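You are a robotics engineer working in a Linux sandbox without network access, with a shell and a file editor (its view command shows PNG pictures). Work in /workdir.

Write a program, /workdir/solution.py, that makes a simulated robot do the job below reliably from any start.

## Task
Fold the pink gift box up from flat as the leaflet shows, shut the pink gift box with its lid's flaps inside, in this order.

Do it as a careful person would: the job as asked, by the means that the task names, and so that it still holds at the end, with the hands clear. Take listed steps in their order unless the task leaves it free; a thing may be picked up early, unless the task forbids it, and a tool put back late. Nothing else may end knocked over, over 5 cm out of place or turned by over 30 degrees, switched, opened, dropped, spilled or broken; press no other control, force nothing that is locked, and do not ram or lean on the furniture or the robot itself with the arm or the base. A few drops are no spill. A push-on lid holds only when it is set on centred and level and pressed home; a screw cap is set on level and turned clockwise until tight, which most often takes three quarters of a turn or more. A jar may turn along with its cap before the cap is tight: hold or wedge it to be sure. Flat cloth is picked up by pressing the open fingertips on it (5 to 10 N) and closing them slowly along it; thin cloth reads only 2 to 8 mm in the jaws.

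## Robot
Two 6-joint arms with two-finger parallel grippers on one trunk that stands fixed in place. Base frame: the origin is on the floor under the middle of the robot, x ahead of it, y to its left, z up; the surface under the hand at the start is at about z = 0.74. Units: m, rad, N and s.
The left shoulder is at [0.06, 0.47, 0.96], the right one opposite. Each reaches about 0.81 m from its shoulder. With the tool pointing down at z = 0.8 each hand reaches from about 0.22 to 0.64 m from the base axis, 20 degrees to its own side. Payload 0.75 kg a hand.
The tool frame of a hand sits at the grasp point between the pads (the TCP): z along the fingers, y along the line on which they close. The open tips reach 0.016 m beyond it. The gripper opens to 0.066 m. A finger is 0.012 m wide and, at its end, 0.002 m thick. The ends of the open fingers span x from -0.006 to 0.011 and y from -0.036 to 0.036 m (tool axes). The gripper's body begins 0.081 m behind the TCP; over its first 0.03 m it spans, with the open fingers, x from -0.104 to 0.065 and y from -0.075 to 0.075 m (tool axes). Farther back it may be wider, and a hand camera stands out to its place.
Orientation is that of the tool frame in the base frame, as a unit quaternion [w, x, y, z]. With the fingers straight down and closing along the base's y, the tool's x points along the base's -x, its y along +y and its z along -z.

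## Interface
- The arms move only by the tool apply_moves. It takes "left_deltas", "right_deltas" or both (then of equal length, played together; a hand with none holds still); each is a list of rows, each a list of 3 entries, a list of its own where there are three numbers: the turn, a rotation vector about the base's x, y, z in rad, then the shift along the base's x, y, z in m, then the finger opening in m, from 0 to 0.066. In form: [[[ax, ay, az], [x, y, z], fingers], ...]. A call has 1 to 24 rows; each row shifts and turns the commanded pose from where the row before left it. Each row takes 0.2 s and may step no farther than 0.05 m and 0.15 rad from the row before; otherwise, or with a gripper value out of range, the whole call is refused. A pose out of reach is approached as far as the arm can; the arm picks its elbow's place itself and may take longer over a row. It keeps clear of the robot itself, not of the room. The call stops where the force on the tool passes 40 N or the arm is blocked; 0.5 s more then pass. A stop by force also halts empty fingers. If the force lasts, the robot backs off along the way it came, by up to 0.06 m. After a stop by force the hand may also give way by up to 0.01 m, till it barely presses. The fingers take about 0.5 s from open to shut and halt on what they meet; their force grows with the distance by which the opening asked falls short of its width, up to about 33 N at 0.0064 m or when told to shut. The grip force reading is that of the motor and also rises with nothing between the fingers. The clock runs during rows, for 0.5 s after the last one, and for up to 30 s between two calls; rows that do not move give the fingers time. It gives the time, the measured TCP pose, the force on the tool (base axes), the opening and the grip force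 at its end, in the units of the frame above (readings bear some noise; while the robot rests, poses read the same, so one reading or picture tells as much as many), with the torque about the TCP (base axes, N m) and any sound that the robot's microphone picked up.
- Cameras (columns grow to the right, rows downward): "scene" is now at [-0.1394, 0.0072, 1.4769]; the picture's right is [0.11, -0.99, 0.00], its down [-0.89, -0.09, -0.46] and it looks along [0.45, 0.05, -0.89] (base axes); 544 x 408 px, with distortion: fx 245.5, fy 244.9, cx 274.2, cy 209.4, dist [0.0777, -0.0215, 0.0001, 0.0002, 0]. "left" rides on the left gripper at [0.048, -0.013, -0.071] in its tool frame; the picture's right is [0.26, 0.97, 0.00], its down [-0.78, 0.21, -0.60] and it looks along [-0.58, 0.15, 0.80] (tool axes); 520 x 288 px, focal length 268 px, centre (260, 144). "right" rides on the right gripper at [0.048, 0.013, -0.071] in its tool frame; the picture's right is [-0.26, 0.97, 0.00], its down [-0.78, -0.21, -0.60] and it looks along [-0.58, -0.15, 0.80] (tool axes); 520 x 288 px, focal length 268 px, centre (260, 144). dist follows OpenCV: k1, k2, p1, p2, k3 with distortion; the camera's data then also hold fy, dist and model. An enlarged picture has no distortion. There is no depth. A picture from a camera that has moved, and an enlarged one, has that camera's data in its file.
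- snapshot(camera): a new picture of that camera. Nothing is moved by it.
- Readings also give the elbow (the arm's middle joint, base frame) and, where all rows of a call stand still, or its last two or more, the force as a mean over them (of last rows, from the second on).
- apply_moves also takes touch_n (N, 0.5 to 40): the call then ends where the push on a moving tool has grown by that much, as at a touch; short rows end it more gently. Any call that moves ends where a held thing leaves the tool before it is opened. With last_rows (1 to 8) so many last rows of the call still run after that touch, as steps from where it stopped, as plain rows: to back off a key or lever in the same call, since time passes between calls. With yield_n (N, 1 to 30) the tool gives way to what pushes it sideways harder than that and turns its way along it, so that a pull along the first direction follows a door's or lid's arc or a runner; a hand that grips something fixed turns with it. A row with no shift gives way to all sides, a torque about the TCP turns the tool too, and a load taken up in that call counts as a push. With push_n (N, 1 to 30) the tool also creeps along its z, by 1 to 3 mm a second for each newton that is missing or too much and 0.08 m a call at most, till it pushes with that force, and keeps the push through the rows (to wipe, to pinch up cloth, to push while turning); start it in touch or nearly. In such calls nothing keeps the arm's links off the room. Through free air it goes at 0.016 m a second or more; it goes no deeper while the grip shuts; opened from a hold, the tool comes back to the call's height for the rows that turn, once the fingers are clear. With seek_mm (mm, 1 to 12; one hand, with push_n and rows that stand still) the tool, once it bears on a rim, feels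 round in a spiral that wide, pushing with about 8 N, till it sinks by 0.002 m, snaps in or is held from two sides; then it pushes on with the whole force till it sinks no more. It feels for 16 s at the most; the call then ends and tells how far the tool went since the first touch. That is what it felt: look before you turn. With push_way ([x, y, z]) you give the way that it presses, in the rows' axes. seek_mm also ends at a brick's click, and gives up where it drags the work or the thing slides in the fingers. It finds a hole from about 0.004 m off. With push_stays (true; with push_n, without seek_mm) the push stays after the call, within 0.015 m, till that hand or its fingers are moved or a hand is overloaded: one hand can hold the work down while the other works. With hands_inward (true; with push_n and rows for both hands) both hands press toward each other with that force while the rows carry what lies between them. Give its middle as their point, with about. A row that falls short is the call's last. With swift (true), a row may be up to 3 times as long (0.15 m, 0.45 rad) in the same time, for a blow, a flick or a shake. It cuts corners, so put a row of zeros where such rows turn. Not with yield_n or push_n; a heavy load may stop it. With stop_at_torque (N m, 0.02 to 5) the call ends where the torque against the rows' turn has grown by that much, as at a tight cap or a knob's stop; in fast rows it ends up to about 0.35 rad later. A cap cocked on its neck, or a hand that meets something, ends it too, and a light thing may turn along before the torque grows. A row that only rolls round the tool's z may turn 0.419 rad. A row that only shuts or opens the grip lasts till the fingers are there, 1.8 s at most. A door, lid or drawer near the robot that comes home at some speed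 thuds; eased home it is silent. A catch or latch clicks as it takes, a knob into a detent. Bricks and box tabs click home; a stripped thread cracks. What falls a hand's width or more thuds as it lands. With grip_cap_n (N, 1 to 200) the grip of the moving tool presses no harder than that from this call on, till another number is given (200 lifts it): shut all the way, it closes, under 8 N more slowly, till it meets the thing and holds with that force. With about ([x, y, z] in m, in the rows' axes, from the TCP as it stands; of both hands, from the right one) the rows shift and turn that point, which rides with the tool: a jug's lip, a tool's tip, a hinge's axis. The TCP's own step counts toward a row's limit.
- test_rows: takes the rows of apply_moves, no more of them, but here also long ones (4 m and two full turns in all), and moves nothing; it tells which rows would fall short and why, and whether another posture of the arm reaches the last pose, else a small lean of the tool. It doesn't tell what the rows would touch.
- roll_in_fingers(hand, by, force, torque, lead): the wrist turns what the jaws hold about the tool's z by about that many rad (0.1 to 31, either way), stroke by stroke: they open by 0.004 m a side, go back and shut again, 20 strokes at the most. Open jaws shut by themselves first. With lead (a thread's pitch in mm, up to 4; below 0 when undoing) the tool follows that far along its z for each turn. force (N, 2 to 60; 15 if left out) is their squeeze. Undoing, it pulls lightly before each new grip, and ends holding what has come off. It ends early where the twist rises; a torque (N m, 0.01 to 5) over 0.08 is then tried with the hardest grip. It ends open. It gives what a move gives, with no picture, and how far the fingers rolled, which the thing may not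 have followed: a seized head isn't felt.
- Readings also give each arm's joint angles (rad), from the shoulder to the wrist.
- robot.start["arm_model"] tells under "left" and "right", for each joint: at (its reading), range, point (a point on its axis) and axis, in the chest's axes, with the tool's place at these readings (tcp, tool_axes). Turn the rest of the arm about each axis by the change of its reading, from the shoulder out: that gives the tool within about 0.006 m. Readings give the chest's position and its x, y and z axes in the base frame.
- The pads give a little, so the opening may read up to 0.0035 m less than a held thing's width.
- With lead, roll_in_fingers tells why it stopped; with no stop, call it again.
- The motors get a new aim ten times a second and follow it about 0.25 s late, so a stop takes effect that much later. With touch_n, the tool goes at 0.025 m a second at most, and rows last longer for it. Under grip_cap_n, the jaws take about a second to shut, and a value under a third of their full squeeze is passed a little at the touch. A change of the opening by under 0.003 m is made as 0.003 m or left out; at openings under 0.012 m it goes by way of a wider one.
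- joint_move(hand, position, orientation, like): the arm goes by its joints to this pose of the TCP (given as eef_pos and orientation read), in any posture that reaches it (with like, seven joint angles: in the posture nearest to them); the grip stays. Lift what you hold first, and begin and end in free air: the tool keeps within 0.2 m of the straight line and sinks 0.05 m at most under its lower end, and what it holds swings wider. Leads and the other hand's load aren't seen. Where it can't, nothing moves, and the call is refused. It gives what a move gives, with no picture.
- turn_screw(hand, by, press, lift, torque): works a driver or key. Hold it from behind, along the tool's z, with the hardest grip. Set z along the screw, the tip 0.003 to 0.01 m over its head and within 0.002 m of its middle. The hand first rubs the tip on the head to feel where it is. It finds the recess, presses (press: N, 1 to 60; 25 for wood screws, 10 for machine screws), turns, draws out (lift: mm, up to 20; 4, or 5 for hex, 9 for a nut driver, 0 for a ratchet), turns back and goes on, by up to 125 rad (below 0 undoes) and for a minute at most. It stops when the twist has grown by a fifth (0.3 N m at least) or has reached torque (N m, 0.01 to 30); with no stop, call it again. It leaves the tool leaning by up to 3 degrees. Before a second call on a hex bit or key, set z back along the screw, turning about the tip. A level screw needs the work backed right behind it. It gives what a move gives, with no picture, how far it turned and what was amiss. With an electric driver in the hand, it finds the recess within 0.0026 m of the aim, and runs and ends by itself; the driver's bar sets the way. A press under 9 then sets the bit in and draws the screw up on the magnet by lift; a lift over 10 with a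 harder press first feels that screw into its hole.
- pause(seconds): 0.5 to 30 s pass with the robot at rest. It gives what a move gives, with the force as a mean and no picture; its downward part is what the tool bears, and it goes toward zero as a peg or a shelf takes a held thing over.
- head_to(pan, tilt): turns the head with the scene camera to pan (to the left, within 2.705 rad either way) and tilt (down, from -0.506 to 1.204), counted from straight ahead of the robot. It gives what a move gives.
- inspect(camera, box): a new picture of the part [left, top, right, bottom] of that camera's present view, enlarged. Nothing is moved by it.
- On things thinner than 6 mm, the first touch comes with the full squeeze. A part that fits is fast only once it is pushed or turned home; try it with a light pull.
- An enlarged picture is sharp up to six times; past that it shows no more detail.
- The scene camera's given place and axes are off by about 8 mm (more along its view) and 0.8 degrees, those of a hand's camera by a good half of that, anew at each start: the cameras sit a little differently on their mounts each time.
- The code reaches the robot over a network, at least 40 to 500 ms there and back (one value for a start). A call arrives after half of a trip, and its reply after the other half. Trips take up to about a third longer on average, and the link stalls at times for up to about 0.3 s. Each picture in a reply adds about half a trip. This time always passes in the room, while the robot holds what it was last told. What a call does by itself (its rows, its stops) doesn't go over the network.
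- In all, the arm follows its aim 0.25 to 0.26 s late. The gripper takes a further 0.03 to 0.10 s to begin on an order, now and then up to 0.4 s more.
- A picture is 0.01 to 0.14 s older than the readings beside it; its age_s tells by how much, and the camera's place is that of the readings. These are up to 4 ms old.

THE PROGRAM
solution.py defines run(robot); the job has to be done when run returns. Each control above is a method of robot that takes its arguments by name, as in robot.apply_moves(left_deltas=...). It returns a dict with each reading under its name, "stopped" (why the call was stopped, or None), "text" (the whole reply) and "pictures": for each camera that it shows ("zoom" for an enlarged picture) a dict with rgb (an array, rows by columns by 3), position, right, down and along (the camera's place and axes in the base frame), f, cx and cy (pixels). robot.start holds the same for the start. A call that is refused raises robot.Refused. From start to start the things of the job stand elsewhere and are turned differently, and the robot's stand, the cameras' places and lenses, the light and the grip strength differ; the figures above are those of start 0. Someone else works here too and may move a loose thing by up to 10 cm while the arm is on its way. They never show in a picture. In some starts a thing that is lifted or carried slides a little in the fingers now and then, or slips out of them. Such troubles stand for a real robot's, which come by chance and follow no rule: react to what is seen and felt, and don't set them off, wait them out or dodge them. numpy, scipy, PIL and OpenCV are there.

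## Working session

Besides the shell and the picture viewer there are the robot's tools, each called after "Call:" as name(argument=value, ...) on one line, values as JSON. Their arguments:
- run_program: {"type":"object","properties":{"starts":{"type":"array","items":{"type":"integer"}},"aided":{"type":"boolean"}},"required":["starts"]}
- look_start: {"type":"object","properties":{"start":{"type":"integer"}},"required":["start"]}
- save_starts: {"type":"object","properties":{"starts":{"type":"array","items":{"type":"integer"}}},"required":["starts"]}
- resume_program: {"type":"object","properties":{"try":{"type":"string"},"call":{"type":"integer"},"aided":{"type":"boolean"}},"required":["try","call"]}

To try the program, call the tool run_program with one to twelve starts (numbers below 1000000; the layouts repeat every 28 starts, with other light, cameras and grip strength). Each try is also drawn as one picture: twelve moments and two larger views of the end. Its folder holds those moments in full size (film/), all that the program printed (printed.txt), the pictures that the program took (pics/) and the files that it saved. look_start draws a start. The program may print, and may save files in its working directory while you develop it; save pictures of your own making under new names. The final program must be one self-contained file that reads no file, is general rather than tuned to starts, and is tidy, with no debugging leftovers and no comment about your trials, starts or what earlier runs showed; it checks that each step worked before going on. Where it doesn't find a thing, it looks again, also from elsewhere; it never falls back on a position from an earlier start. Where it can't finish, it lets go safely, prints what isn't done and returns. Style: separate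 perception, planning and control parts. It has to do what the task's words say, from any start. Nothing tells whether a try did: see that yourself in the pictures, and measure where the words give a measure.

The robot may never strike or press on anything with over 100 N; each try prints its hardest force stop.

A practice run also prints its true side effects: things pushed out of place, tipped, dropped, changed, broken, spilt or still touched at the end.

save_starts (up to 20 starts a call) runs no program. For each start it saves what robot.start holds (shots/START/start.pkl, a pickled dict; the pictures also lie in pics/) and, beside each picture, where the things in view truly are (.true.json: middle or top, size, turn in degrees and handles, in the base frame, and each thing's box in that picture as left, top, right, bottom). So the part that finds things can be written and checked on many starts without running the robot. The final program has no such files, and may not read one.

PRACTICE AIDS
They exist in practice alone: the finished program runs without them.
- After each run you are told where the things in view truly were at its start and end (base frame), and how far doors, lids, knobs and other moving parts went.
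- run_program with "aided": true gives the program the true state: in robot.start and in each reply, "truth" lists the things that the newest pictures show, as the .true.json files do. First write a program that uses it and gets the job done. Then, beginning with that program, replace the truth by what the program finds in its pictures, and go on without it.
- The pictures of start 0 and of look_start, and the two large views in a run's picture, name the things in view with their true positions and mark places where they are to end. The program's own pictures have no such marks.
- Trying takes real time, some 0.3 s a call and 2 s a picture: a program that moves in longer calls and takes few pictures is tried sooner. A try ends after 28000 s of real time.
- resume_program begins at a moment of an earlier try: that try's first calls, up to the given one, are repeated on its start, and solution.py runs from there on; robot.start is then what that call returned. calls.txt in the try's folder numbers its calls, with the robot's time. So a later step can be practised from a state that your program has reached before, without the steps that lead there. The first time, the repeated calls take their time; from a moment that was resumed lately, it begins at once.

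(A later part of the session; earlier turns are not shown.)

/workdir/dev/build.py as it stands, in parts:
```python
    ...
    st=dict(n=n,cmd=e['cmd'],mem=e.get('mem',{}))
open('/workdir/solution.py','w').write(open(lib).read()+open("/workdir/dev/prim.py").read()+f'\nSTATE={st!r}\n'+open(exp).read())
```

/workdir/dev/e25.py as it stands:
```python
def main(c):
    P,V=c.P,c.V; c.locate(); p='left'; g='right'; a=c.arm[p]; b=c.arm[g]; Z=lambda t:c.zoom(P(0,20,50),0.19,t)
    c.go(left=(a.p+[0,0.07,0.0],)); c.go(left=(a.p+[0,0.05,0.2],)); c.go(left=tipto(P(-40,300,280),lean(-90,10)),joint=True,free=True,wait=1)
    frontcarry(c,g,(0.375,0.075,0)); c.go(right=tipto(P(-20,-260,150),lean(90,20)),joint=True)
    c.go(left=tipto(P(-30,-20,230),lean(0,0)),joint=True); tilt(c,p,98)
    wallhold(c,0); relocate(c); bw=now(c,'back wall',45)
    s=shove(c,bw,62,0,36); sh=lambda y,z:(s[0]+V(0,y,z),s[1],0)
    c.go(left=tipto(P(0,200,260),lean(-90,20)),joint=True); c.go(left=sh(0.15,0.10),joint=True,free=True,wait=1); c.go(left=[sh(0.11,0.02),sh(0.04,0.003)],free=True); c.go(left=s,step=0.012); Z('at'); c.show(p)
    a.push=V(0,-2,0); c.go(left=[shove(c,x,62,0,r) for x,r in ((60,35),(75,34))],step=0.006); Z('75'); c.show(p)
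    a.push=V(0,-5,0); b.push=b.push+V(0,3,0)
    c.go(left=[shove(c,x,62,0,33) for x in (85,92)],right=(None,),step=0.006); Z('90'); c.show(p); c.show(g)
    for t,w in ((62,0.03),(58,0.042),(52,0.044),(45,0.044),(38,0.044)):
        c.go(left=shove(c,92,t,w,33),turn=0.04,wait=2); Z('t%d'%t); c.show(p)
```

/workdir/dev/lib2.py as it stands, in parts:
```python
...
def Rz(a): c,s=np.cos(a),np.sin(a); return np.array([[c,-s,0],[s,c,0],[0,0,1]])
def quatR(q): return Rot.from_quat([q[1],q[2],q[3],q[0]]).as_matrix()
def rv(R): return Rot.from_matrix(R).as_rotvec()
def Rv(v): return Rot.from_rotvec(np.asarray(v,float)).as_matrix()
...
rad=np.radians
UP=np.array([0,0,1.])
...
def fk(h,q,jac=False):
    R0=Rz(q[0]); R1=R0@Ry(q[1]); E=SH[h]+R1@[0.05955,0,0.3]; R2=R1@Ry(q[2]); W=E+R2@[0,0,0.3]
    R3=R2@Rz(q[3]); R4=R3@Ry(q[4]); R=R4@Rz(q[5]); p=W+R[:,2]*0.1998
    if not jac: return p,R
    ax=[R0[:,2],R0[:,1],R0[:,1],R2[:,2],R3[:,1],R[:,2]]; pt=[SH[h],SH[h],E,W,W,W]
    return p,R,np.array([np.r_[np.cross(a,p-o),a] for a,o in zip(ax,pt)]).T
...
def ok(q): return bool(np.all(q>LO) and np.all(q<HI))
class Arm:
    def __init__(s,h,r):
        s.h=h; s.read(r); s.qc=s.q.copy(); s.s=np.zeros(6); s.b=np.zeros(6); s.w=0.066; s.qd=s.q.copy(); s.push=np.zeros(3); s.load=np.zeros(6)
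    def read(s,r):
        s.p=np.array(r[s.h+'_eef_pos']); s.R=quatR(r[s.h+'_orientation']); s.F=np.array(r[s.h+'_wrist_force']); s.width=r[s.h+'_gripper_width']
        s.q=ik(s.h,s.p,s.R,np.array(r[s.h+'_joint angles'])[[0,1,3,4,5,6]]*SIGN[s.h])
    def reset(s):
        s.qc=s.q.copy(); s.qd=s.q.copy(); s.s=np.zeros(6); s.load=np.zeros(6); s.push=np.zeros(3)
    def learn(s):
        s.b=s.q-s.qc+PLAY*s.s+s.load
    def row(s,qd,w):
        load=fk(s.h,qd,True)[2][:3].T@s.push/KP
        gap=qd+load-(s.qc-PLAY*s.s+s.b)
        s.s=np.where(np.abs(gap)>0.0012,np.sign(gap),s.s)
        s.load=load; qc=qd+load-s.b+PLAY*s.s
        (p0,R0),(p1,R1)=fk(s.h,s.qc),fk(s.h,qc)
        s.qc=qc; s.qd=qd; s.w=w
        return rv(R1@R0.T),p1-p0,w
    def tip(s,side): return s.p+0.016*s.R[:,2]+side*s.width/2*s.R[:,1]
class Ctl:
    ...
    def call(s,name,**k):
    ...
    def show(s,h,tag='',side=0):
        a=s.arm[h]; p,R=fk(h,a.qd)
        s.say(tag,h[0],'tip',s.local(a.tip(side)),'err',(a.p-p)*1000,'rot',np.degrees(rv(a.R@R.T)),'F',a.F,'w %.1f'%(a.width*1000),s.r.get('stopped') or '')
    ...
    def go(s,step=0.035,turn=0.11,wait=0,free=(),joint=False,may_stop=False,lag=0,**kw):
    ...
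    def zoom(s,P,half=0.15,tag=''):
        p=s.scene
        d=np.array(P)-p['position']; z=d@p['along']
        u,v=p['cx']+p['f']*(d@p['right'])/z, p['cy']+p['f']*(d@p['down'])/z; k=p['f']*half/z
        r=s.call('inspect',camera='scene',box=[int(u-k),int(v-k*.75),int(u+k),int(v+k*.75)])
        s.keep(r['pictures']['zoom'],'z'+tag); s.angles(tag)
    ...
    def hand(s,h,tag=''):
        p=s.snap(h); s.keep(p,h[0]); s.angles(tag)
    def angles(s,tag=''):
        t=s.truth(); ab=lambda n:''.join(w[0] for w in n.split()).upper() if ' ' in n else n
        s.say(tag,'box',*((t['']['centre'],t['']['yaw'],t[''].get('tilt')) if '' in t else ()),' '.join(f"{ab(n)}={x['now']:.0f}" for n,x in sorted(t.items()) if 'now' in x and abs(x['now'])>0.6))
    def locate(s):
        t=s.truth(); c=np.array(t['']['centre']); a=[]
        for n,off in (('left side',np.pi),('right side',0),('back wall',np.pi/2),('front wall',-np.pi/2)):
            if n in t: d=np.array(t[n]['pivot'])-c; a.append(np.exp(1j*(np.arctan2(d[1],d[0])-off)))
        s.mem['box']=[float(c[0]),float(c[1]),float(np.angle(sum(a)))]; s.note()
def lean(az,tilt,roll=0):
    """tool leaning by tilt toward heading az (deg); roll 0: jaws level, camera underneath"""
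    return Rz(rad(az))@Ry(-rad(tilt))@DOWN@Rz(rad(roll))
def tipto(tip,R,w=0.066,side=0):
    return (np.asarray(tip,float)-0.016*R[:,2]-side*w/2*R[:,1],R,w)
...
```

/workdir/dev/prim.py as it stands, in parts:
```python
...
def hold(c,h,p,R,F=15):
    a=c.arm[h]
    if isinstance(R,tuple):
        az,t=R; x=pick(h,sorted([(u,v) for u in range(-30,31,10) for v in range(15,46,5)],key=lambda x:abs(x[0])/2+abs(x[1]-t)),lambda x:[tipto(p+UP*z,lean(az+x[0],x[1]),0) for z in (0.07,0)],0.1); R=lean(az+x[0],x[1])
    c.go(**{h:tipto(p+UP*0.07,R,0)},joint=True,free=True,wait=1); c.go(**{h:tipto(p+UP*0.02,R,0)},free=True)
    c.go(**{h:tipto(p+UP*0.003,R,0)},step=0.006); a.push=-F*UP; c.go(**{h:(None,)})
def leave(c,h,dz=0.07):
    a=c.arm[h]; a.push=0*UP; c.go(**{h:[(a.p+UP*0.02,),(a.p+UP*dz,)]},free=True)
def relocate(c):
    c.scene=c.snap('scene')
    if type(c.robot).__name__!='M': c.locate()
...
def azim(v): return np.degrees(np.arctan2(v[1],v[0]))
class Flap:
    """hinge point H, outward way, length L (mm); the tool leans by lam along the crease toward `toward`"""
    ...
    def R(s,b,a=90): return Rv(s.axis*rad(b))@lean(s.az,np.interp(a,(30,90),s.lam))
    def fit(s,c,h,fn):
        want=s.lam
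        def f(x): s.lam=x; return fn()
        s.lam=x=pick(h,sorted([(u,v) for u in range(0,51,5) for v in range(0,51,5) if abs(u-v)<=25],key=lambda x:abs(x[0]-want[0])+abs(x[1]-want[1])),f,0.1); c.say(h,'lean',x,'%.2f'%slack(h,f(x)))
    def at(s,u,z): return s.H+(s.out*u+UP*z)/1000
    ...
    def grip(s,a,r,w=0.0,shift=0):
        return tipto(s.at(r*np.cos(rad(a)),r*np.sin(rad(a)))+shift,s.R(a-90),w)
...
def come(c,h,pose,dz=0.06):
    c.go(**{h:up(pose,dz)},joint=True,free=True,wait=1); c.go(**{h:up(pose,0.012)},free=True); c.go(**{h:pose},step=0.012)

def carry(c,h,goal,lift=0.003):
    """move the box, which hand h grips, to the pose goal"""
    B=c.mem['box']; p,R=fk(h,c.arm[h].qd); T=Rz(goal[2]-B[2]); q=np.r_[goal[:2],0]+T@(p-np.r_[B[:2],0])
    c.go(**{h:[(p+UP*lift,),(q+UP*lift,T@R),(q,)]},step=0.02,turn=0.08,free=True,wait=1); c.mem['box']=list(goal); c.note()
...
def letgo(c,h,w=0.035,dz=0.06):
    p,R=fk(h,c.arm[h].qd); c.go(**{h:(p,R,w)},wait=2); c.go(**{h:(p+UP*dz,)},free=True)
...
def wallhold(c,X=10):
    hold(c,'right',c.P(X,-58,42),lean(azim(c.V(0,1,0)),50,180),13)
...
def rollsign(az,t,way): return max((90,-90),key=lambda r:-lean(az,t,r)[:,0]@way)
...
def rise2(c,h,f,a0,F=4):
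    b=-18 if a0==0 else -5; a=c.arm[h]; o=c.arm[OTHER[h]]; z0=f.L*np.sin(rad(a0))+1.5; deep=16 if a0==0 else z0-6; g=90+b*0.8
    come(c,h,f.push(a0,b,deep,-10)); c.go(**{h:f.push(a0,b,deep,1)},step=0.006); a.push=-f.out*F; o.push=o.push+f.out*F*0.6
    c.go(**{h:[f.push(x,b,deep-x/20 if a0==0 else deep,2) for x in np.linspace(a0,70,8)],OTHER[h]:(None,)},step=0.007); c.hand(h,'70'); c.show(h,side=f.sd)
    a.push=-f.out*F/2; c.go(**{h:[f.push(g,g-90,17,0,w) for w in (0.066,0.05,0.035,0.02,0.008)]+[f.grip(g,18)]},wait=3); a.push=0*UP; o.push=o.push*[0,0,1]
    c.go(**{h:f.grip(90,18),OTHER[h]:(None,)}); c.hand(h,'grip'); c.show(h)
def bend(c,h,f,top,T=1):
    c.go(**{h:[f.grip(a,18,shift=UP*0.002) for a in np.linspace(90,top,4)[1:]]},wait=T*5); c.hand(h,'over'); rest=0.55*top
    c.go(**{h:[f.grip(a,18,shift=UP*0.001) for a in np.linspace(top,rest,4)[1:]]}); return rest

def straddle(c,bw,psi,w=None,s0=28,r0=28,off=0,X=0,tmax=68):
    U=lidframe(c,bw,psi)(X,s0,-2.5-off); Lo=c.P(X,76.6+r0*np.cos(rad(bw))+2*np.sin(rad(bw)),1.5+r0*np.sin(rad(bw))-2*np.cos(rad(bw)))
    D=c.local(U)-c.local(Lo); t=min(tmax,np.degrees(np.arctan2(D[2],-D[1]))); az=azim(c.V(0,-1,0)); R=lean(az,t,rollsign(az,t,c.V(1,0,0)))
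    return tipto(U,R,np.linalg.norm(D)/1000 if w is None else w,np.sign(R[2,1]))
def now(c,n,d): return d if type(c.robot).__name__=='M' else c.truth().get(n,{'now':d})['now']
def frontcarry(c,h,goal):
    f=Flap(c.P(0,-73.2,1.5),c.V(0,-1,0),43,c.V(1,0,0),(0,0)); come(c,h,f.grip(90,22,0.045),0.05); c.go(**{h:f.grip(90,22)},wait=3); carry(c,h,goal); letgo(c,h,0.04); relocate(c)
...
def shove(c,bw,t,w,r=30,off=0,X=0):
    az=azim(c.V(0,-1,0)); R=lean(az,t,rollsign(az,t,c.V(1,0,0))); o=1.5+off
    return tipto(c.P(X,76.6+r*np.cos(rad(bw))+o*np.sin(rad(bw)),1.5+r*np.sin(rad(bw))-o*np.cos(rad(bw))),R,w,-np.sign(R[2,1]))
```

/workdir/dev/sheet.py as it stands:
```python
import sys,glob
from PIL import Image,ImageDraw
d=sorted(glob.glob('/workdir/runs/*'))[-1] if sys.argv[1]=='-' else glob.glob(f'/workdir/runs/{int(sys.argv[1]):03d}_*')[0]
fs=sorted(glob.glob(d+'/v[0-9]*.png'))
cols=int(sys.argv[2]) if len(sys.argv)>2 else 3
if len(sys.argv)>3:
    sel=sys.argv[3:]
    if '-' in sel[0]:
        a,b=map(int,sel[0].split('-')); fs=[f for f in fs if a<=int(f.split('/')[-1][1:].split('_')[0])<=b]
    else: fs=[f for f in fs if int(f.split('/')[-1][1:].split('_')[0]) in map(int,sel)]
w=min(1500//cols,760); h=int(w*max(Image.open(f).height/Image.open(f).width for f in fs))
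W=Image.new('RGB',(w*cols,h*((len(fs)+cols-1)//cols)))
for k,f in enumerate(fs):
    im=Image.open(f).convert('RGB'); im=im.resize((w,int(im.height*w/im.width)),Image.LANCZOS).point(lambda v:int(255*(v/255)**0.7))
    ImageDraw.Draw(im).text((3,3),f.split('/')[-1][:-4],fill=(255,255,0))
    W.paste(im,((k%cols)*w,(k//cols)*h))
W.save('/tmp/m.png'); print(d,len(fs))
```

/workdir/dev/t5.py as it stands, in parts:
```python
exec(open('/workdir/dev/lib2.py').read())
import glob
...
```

```bash
cd /workdir; dev/o | sed 's/ LF=5[0-9]//;s/ IW=9.//;s/ WT=8.//'; python3 dev/sheet.py - 4
```

```text
526 t45 box [0.38, 0.102, 0.803] 0.0 40 BW=23 FW=90 LBE=87 lid=38 RBE=85 RLW=80
526 l tip [-13.1 -12.7 125.4] err [6.3 4. 7.4] rot [1.6 -1. 1.7] F [7. -6.5 -1.7] w 8.3 
528 top box [0.373, 0.171, 0.818] -3.0 87 BW=87 FW=91 LBE=89 lid=27 RBE=89 RLW=80
528 l tip [-5.3 121.2 160.2] err [13.8 6.6 14.5] rot [0.7 -1.1 3.2] F [-1.5 5.3 28.6] w 9.5 
532 tilted box [0.38, 0.061, 0.741] 0.0 0 BW=36 LBE=86 lid=35 RBE=85 RLW=80
541 !! stopped in row 6 (left hand): the force on the tool passed its limit at 40 N 
541 ValueError: stopped
543 box [0.38, 0.06, 0.741] 0.0 0 BW=36 LBE=86 lid=36 RBE=85 RLW=80
/workdir/runs/051_start0 3
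```

View /tmp/m.png

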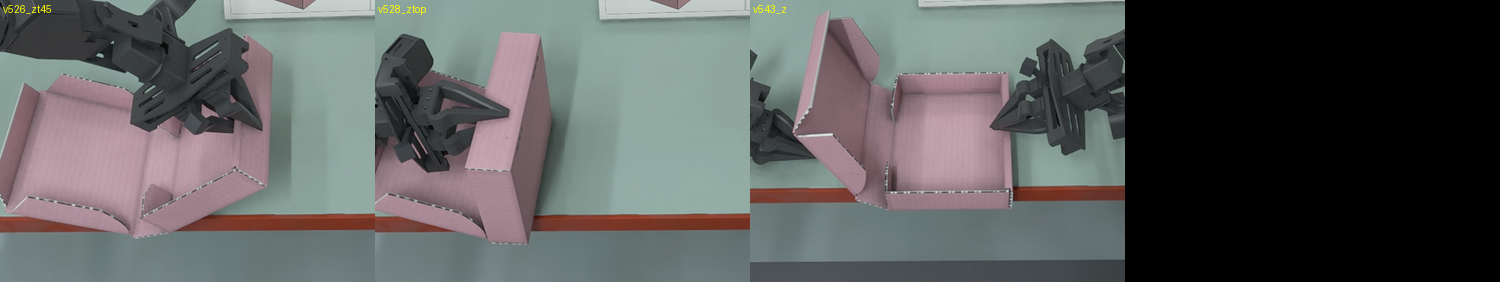

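```bash
cd /workdir; python3 - <<'E'
s=open('dev/e25.py').read()
L=s.split('\n')
s='\n'.join(L[:2]+L[5:])
s=s.replace("s=shove(c,bw,62,0,36)","s=shove(c,bw,54,0,40,2)").replace("for x,r in ((60,35),(75,34))]","for x,r,t in ((48,39,55),(60,37,58),(75,35,60))]").replace("[shove(c,x,62,0,r)","[shove(c,x,t,0,r)").replace("shove(c,x,62,0,33)","shove(c,x,60,0,34)").replace("(62,0.03)","(60,0.03)")
open('dev/e25.py','w').write(s)
import pickle
print([(e['n'],e['name'][:4]) for e in pickle.load(open('runs/051_start0/log.pkl','rb')) if e['n']>529])
E
dev/b e25 051 532
```

```text
[(530, 'appl'), (531, 'appl'), (532, 'snap'), (533, 'appl'), (534, 'appl'), (535, 'appl'), (536, 'appl'), (537, 'appl'), (538, 'snap'), (539, 'appl'), (540, 'appl'), (541, 'appl'), (542, 'snap'), (543, 'insp')]
ok 17 lines t=30 {'left': [0.588, 0.607], 'right': [0.447, 0.58]} near singular: [('lfar', 540)]
```

Call:
resume_program(try="runs/051_start0", call=532, aided=true)

```text
start 0: the program ran to its end; ended at 866 s after 26 calls; force stops 0; side effects: gift box lid is still touched; gift box roll is still touched; picture: runs/052_start0/film.png
truly, at the start (base frame, m): pink gift box middle [0.471, 0.002, 0.741], turned -1.0 degrees; pink gift box left front ear middle [0.356, -0.096, 0.741], turned to -0.0 degrees (shut 90.0, open 0.0); pink gift box inner wall middle [0.468, -0.146, 0.741], turned to 0.0 degrees (shut 90.0, open 0.0); pink gift box wall top middle [0.468, -0.122, 0.741], turned to -0.0 degrees (shut 90.0, open 0.0); pink gift box left back ear middle [0.36, 0.102, 0.741], turned to 0.0 degrees (shut 90.0, open 0.0); pink gift box front wall middle [0.469, -0.097, 0.741], turned to -0.0 degrees (shut 90.0, open 0.0); pink gift box left lid wing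 middle [0.372, 0.198, 0.741], turned to 0.0 degrees (shut 90.0, open 0.0); pink gift box left side middle [0.358, 0.004, 0.741], turned to 0.0 degrees (shut 90.0, open 0.0); pink gift box back wall middle [0.473, 0.1, 0.741], turned to -0.0 degrees (shut 90.0, open 0.0); pink gift box lid middle [0.475, 0.193, 0.741], turned to 0.0 degrees (shut 90.0, open 0.0); pink gift box right front ear middle [0.582, -0.101, 0.741], turned to -0.0 degrees (shut 90.0, open 0.0); pink gift box lid flap middle [0.477, 0.281, 0.741], turned to 0.0 degrees (shut 90.0, open 0.0); pink gift box right side middle [0.584, -0.001, 0.741], turned to 0.0 degrees (shut 90.0, open 0.0); pink gift box right back ear middle [0.586, 0.097, 0.741], turned to 0.0 degrees (shut 90.0, open 0.0); pink gift box right lid wing middle [0.579, 0.193, 0.741], turned to 0.0 degrees (shut 90.0, open 0.0); leaflet middle [0.743, -0.09, 0.873], turned -89.0 degrees
truly, at the end (base frame, m): pink gift box middle [0.381, 0.038, 0.741], turned -1.0 degrees; pink gift box wall top middle [0.38, -0.035, 0.785], turned to 89.4 degrees (shut 90.0, open 0.0); pink gift box inner wall middle [0.38, -0.031, 0.763], turned to 89.6 degrees (shut 90.0, open 0.0); pink gift box front wall middle [0.38, -0.039, 0.763], turned to 90.3 degrees (shut 90.0, open 0.0); pink gift box back wall middle [0.382, 0.116, 0.763], turned to 85.5 degrees (shut 90.0, open 0.0); pink gift box lid middle [0.381, 0.068, 0.836], turned to 48.5 degrees (shut 90.0, open 0.0); pink gift box left back ear middle [0.315, 0.113, 0.763], turned to 89.2 degrees (shut 90.0, open 0.0); pink gift box lid flap middle [0.38, 0.002, 0.884], turned to 57.5 degrees (shut 90.0, open 0.0); pink gift box left side middle [0.289, 0.04, 0.763], turned to 89.1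 degrees (shut 90.0, open 0.0); pink gift box left lid wing middle [0.296, 0.056, 0.827], turned to 95.9 degrees (shut 90.0, open 0.0); pink gift box right side middle [0.473, 0.036, 0.763], turned to 89.1 degrees (shut 90.0, open 0.0); pink gift box right lid wing middle [0.472, 0.053, 0.827], turned to 77.0 degrees (shut 90.0, open 0.0); leaflet middle [0.743, -0.09, 0.873], turned -89.0 degrees
truly, parts that move: pink gift box left front ear turns from 90 (shut) to 0 (open) degrees: -0 at the start, -0 to 91 on the way, 89.6 at the end; pink gift box inner wall turns from 90 (shut) to 0 (open) degrees: 0 at the start, 0 to 100.7 on the way, 89.6 at the end; pink gift box wall top turns from 90 (shut) to 0 (open) degrees: -0 at the start, -0 to 89.5 on the way, 89.4 at the end; pink gift box left back ear turns from 90 (shut) to 0 (open) degrees: 0 at the start, 0 to 90 on the way, 89.2 at the end; pink gift box front wall turns from 90 (shut) to 0 (open) degrees: -0 at the start, -0 to 90.7 on the way, 90.3 at the end; pink gift box left lid wing turns from 90 (shut) to 0 (open) degrees: 0 at the start, 0 to 96 on the way, 95.9 at the end; pink gift box left side turns from 90 (shut) to 0 (open) degrees: 0 at the start, 0 to 89.1 on the way, 89.1 at the end; pink gift box back wall turns from 90 (shut) to 0 (open) degrees: -0 at the start, -0 to 90.6 on the way, 85.5 at the end
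```

```bash
cd /workdir; dev/o | sed 's/ LF=5[0-9]//;s/ IW=9.//;s/ WT=8.//'; python3 dev/sheet.py - 4
```

```text
544 at box [0.38, 0.061, 0.742] 0.0 0 BW=37 LBE=86 lid=40 RBE=85 RLW=80
544 l tip [1.7 113.1 22.9] err [1.5 2.1 0.7] rot [-0. -0.2 0.4] F [-4.7 2.9 4.2] w 0.0 
546 75 box [0.38, 0.061, 0.742] 0.0 0 BW=65 LBE=87 lid=42 RBE=87 RLW=80
546 l tip [3.5 92.7 33.8] err [3.3 5.5 -1.] rot [0.6 0.1 0.9] F [-5.2 6.8 4.6] w 0.0 
548 90 box [0.38, 0.061, 0.741] 0.0 0 BW=91 FW=91 LBE=90 LFE=91 lid=43 RBE=90 RLW=80
548 l tip [-0.2 80.3 35.1] err [-0.3 3.3 -0.3] rot [0.3 -0.1 0.3] F [-4.9 9. 4.7] w 0.0 
548 r tip [2.6 -59.6 44.8] err [2.4 -1.6 -0.3] rot [0.2 0.2 -0.7] F [-4.4 -8.6 18.6] w 0.0 
550 t60 box [0.376, 0.044, 0.741] 3.0 0 BW=84 FW=90 LBE=89 lid=48 RBE=89 RLW=80
550 l tip [-1.8 66.1 50.9] err [-1.7 -3.3 3.4] rot [-0.1 -0.3 -0.4] F [-0.3 2.6 -7.5] w 30.0 
552 t58 box [0.376, 0.044, 0.741] 3.0 0 BW=81 FW=90 LBE=89 lid=51 RBE=89 RLW=80
552 l tip [-1.4 63.2 55.3] err [-1.3 -2.6 2.8] rot [-0.6 -0.1 -0.6] F [-1.1 1.1 -5.8] w 41.9 
554 t52 box [0.377, 0.044, 0.741] 2.0 0 BW=82 FW=90 LBE=89 lid=51 RBE=89 RLW=79
554 l tip [-1.2 61.9 56.3] err [-1.1 -1.4 4.3] rot [-0.7 -0.5 -0.6] F [-1.5 5.3 -3.2] w 44.7 
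556 t45 box [0.379, 0.041, 0.741] 0.0 0 BW=84 FW=90 LBE=89 lid=50 RBE=89 RLW=78
556 l tip [0.6 59.1 57.5] err [0.8 -2.1 7.3] rot [-0.7 0. -0.7] F [-1.5 5.8 -1.6] w 44.8 
558 t38 box [0.381, 0.038, 0.741] -1.0 0 BW=85 FW=90 LBE=89 lid=49 RBE=89 RLW=77
558 l tip [1.2 56.9 58.1] err [1.4 -2.5 9.8] rot [-1. -0.2 -1.] F [-3.1 6.9 3.7] w 44.8 
/workdir/runs/052_start0 8
```

View /tmp/m.png

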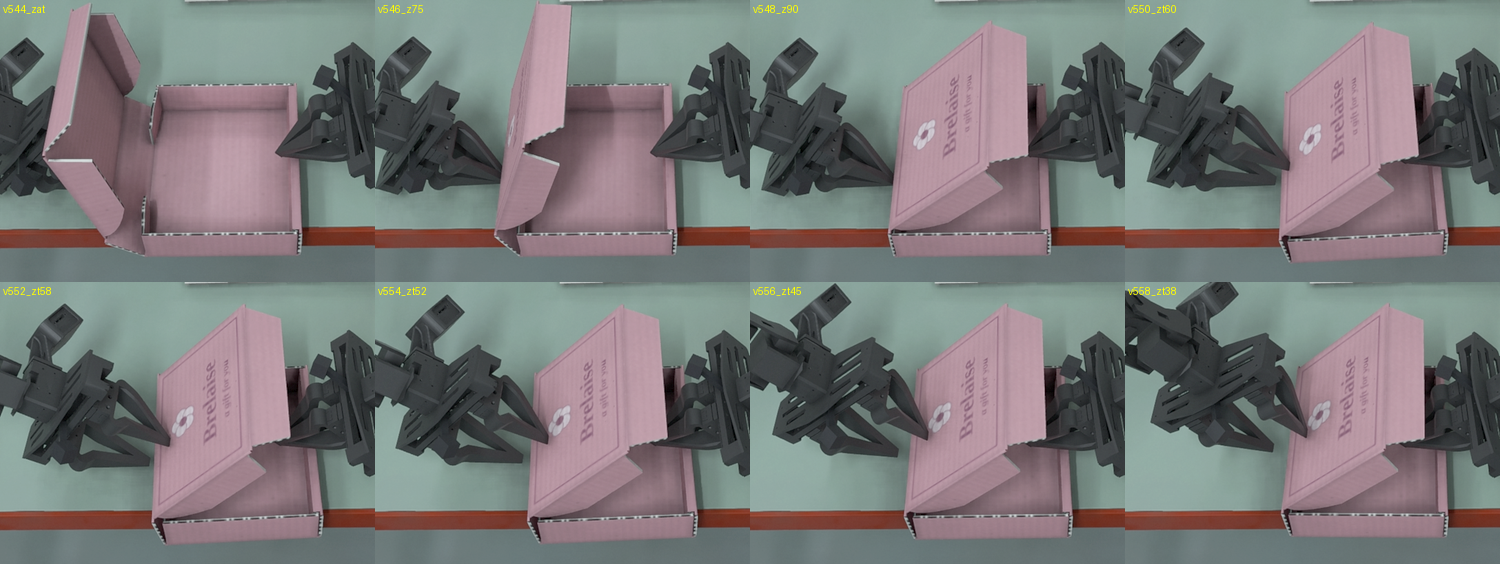

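```bash
cd /workdir; cat > dev/t9.py <<'E'
import sys,pickle,glob; sys.path.insert(0,'dev'); from lib2 import *
def dump(run,h,a,b,side):
    L=pickle.load(open(glob.glob(f'runs/{run:03d}_*')[0]+'/log.pkl','rb'))
    for e in L:
        r=e['r']
        if a<=e['n']<=b and e['name']=='apply_moves':
            B=e['mem']['box']; loc=lambda p:Rz(B[2]).T@(p-[B[0],B[1],0.74])*1000
            p=np.array(r[h+'_eef_pos']); R=quatR(r[h+'_orientation']); w=r[h+'_gripper_width']; pd,Rd=fk(h,np.array(e['cmd'][h]['qd']))
            T=[loc(p+0.016*R[:,2]+s*w/2*R[:,1]) for s in (side,-side)]
            print(e['n'],'in',T[0],'out',T[1],'err',Rz(B[2]).T@(p-pd)*1000,np.degrees(rv(R@Rd.T)),'F',np.array(r[h+'_wrist_force']),'w %.0f/%.0f'%(w*1000,e['cmd'][h]['w']*1000),'g %.0f'%r[h+'_finger_force'])
if __name__=='__main__': a=sys.argv; dump(int(a[1]),a[2],int(a[3]),int(a[4]),int(a[5]))
E
python3 dev/t9.py 44 left 317 330 1 | sed 's/  */ /g;s/\[ /[/g'; grep -n "pin\| 1[0-9][0-9] box\|rest" runs/042_start0/out.txt | cut -c1-100 | head -8
```

```text
317 in [94.8 215.3 24.9] out [92.9 215.3 25.4] err [1.7 -6.7 5.4] [-0.2 -1.3 -0.8] F [-12.1 8.9 7.9] w 2/0 g 33
318 in [125.8 220.1 8.9] out [62.3 219.3 26.7] err [2. -2.4 -1. ] [0.6 -0.3 0.5] F [-9.7 7. 2.6] w 66/66 g 0
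320 in [107.1 198. 32.9] out [43.8 199.7 14.6] err [-5.6 -3.9 1.3] [-0.4 0.5 -1.7] F [9.8 -11.4 -5.5] w 66/66 g 0
321 in [102. 203.7 25.8] out [39. 203.7 6.5] err [2.1 0.8 3.6] [-0.3 -0.4 -0.2] F [1.3 -0.3 4.5] w 66/66 g 0
322 in [101.1 204.7 23.7] out [38.8 204.4 4.5] err [1.5 1.6 1.6] [-0.2 -0.5 0.2] F [5.4 -3.4 14.9] w 65/66 g 0
323 in [96.4 206.3 22.3] out [37.4 205.8 4.6] err [0.2 3. 1.5] [-0. -0. 0.4] F [7. -7.5 4.4] w 62/62 g 0
325 in [76.9 212.2 22.4] out [40.6 212.1 2.6] err [4.1 9.3 -0.8] [-0.6 1.2 -0.1] F [8.1 -5.6 4.1] w 41/42 g 0
327 in [60.9 203.5 5.8] out [40.3 203.1 4.5] err [3.7 0.1 1.8] [0.7 -1.6 1.2] F [-3.8 3.1 15.5] w 21/19 g 7
329 in [88.2 201.9 27. ] out [34.6 202.6 3.6] err [-2.1 -0.4 -0.4] [-0.8 -0. -1. ] F [-5.3 7.6 2.7] w 58/58 g 0
330 in [104.2 197.8 42. ] out [44.3 198.2 15. ] err [1.1 -4.6 4.2] [-1.2 -0.7 -1. ] F [0.6 0.3 -6.2] w 66/66 g 0
2:261 pin box [0.407, -0.187, 0.742] 2.0 0 IW=91 LBE=80 LS=90 RBE=85 RLW=10 RS=89
4:265 125 box [0.407, -0.188, 0.742] 2.0 0 IW=91 LBE=80 LLW=119 LS=90 RBE=85 RLW=10 RS=89
6:268 rest box [0.41, -0.195, 0.742] 2.0 0 IW=91 LBE=80 LLW=65 LS=90 RBE=85 RLW=10 RS=89
9:288 pin box [0.423, -0.178, 0.742] 4.0 0 IW=91 LLW=65 LS=90 RBE=85 RLW=26 RS=89 WT=88
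10:290 114 box [0.422, -0.178, 0.742] 4.0 0 IW=91 LLW=109 LS=90 RBE=85 RLW=26 RS=89 WT=88
11:292 178 box [0.422, -0.178, 0.742] 4.0 0 IW=91 LLW=172 LS=90 RBE=85 RLW=26 RS=89 WT=88
13:295 rest box [0.422, -0.181, 0.741] 4.0 0 IW=91 LLW=97 LS=90 LF=1 RBE=85 RLW=26 RS=89 WT=88
15:305 pin box [0.42, -0.182, 0.742] 5.0 0 IW=91 LBE=80 LLW=96 LS=90 LF=1 RBE=85 RLW=27 RS=89 WT=88
```

```bash
cd /workdir; python3 - <<'E'
s=open('dev/lib2.py').read()
s=s.replace("        s.load=load; qc=","        if s.firm: s.s=np.zeros(6)\n        s.load=load; qc=").replace("class Arm:\n","class Arm:\n    firm=False\n")
open('dev/lib2.py','w').write(s)
import re
s=open('dev/prim.py').read()
for n in ('straddle','behind','tuck','pusher','sweep1','tilt'): s=re.sub(r'(?m)^def %s\(.*\n(?:[ \t]+.*\n)*'%n,'',s)
s+='''
def flatten(c,h,f,u=-42,deep=9,F=22,T=2):
    a=c.arm[h]; pt=lambda a,r:np.array([r*np.cos(rad(a))+1.5*np.sin(rad(a)),r*np.sin(rad(a))-1.5*np.cos(rad(a))-1.5])
    def bw(a):
        D=pt(a,f.L)-[u,0]; n=np.linalg.norm(D); b=np.degrees(np.arctan2(D[1],D[0])-np.arcsin(min(1,deep/n)))
        if a<=90+b: return b,np.sqrt(n*n-deep*deep)
        D=pt(a,f.L-deep)-[u,0]; return np.degrees(np.arctan2(D[1],D[0])),np.linalg.norm(D)
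    def pose(a,w=None,du=0,dz=0):
        b,ww=bw(a); return tipto(f.at(u+du,1.5+dz),f.R(b,90),(max(0,ww-2) if w is None else w)/1000,-f.sd)
    As=np.linspace(75,178,12); f.fit(c,h,lambda:[pose(x) for x in As])
    c.go(**{h:pose(72,66,6,10)},step=0.02,free=True,wait=1); c.go(**{h:[pose(72,66,0,4),pose(72,66)]},step=0.006)
    a.push=-F*UP; a.firm=True; c.go(**{h:pose(72,66)},wait=1); c.hand(h,'pin'); c.show(h,side=-f.sd)
    for k in (0,4,8): c.go(**{h:[pose(x) for x in As[k:k+4]]},lag=1,turn=0.07,wait=5*T*(k==8)); c.hand(h,'%d'%As[k+3]); c.show(h,side=-f.sd)
    a.push=-12*UP; c.go(**{h:[pose(x,dz=1) for x in np.linspace(178,88,8)]},lag=2,turn=0.14); a.push=0*UP; a.firm=False
    c.go(**{h:pose(88,60,3,8)},step=0.01,lag=2); c.hand(h,'rest')
def tilt(c,h,top=94,X=-25,T=4):
    f=Flap(c.P(X,-73.2,1.5),c.V(0,-1,0),43,c.V(1,0,0),(0,0)); p,R,_=f.grip(90,16); O=c.P(0,76.6,1.5); a=c.arm[h]
    def pose(g): T=Rv(c.V(-1,0,0)*rad(g)); return O+T@(p-O)+UP*0.004*g/90,T@R,0
    come(c,h,f.grip(90,16,0.045),0.055); c.go(**{h:pose(0)},wait=3)
    c.go(**{h:[pose(g) for g in np.linspace(0,top,10)]},step=0.025,wait=5*T); c.zoom(c.P(0,60,50),0.22,'top'); c.show(h)
    c.go(**{h:[pose(g) for g in np.linspace(top,0,10)]},step=0.03); letgo(c,h,0.04,0.12); relocate(c); c.angles('tilted')
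def shut(c):
    P,V=c.P,c.V; p='left'; g='right'; a=c.arm[p]; b=c.arm[g]; Z=lambda t:c.zoom(P(0,0,50),0.18,t); W=0.066
    wallhold(c,0); relocate(c); s=shove(c,42,70,W,36); sh=lambda y,z:(s[0]+V(0,y,z),s[1],W)
    c.go(left=tipto(P(0,260,240),lean(-90,20)),joint=True); c.go(left=sh(0.19,0.10),joint=True,free=True,wait=1); c.go(left=[sh(0.17,0.01),sh(0.15,0.004)],free=True,wait=1)
    c.go(left=[sh(0.12,0.004),sh(0.085,0.04),sh(0.04,0.05),sh(0.03,0.004)],step=0.02); Z('up'); c.go(left=s,step=0.01); Z('at'); c.show(p)
    a.push=V(0,-2,0); c.go(left=[shove(c,x,t,W,r) for x,r,t in ((52,36,71),(63,35,73),(75,34,73))],step=0.006); Z('75')
    a.push=V(0,-5,0); b.push=b.push+V(0,3,0)
    c.go(left=[shove(c,x,70,W,33) for x in (85,92)],right=(None,),step=0.006); Z('90'); c.show(p)
    for t in (50,40,33): c.go(left=shove(c,92,t,W,33),turn=0.05,wait=1); Z('t%d'%t); c.show(p)
def tuck(c):
    P,V=c.P,c.V; p='left'; g='right'; a=c.arm[p]; b=c.arm[g]; Z=lambda t:c.zoom(P(0,0,50),0.18,t); W=0.066
    a.push=0*UP; b.push=b.push*[0,0,1]; c.go(left=(None,),right=(None,)); b.push=0*UP; c.go(right=[(b.p+V(0,-0.005,0.008),),(b.p+V(0,-0.06,0.015),)],free=True); Z('left'); 
    az=azim(V(0,1,0)); R=lean(az,27,rollsign(az,27,V(1,0,0))); T=lambda y,z:tipto(P(0,y,z),R,0)
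    c.go(right=T(-125,60),joint=True,free=True,wait=1); c.go(left=shove(c,90,28,W,33),right=T(-100,54),step=0.01); Z('160')
    b.push=V(0,3,0); a.push=V(0,-2,0); c.go(right=[T(-80,53),T(-60,51)],left=(None,),step=0.007); Z('flap'); c.show(g)
    c.go(right=T(-60,42),left=shove(c,90,19,W,33),step=0.003); Z('in'); c.show(g)
    b.push=0*UP; a.push=-3*UP; c.go(right=[T(-67,52),T(-90,70),T(-90,95)],left=(None,),step=0.008); Z('out')
    c.go(right=[T(-45,95),T(-45,70)]); c.go(right=T(-45,42),step=0.005,wait=3); Z('home'); c.show(g)
    a.push=0*UP; c.go(left=[(a.p+V(0,0.015,0.015),),(a.p+V(0,0.06,0.08),)],free=True); c.go(right=[T(-45,60),T(-100,150)],step=0.02); Z('free'); c.call('pause',seconds=10); Z('end')
'''
open('dev/prim.py','w').write(s)
E
cat > dev/e26.py <<'E'
def main(c):
    P,V=c.P,c.V; c.locate(); p='left'; g='right'; W=lambda Y:Flap(P(87,Y,1.5),V(1,0,0),35,V(0,-1,0),(20,20))
    far=W(219); leave(c,g); c.go(right=tipto(P(-60,-20,130),lean(90,20)),joint=True); far.lam=(25,15)
    c.go(left=[far.grip(a,18,shift=UP*0.002) for a in (105,120,135)],wait=3); c.go(left=[far.grip(a,18,shift=UP*0.002) for a in (110,88)]); c.go(left=far.grip(88,20,0.05),wait=2); relocate(c); c.angles('bent')
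    flatten(c,p,W(208)); relocate(c); assert now(c,'right lid wing',90)>88; far=W(208)
    c.go(left=[far.grip(92,18,0.04),far.grip(92,18)],wait=3); carry(c,p,(0.352,-0.09,0)); letgo(c,p); relocate(c)
    hold(c,g,P(15,180,3),(azim(V(0,1,0)),35),13)
    f=Flap(P(-58,262.7,1.5),V(0,1,0),35,V(1,0,0),(0,0)); rise2(c,p,f,0); leave(c,g); c.go(right=tipto(P(-20,-150,170),lean(90,20)),joint=True); bend(c,p,f,120); letgo(c,p,0.05); relocate(c)
    c.go(left=tipto(P(0,360,170),lean(-90,10)),joint=True); frontcarry(c,g,(0.375,0.078,0)); c.go(right=tipto(P(-20,-260,150),lean(90,20)),joint=True)
    tilt(c,p); shut(c)
    assert now(c,'lid',60)>55
    tuck(c)
E
dev/b e26 044 311
```

```text
ok 42 lines t=150 {'left': [0.577, 0.347], 'right': [0.579, 0.492]} near singular: []
```

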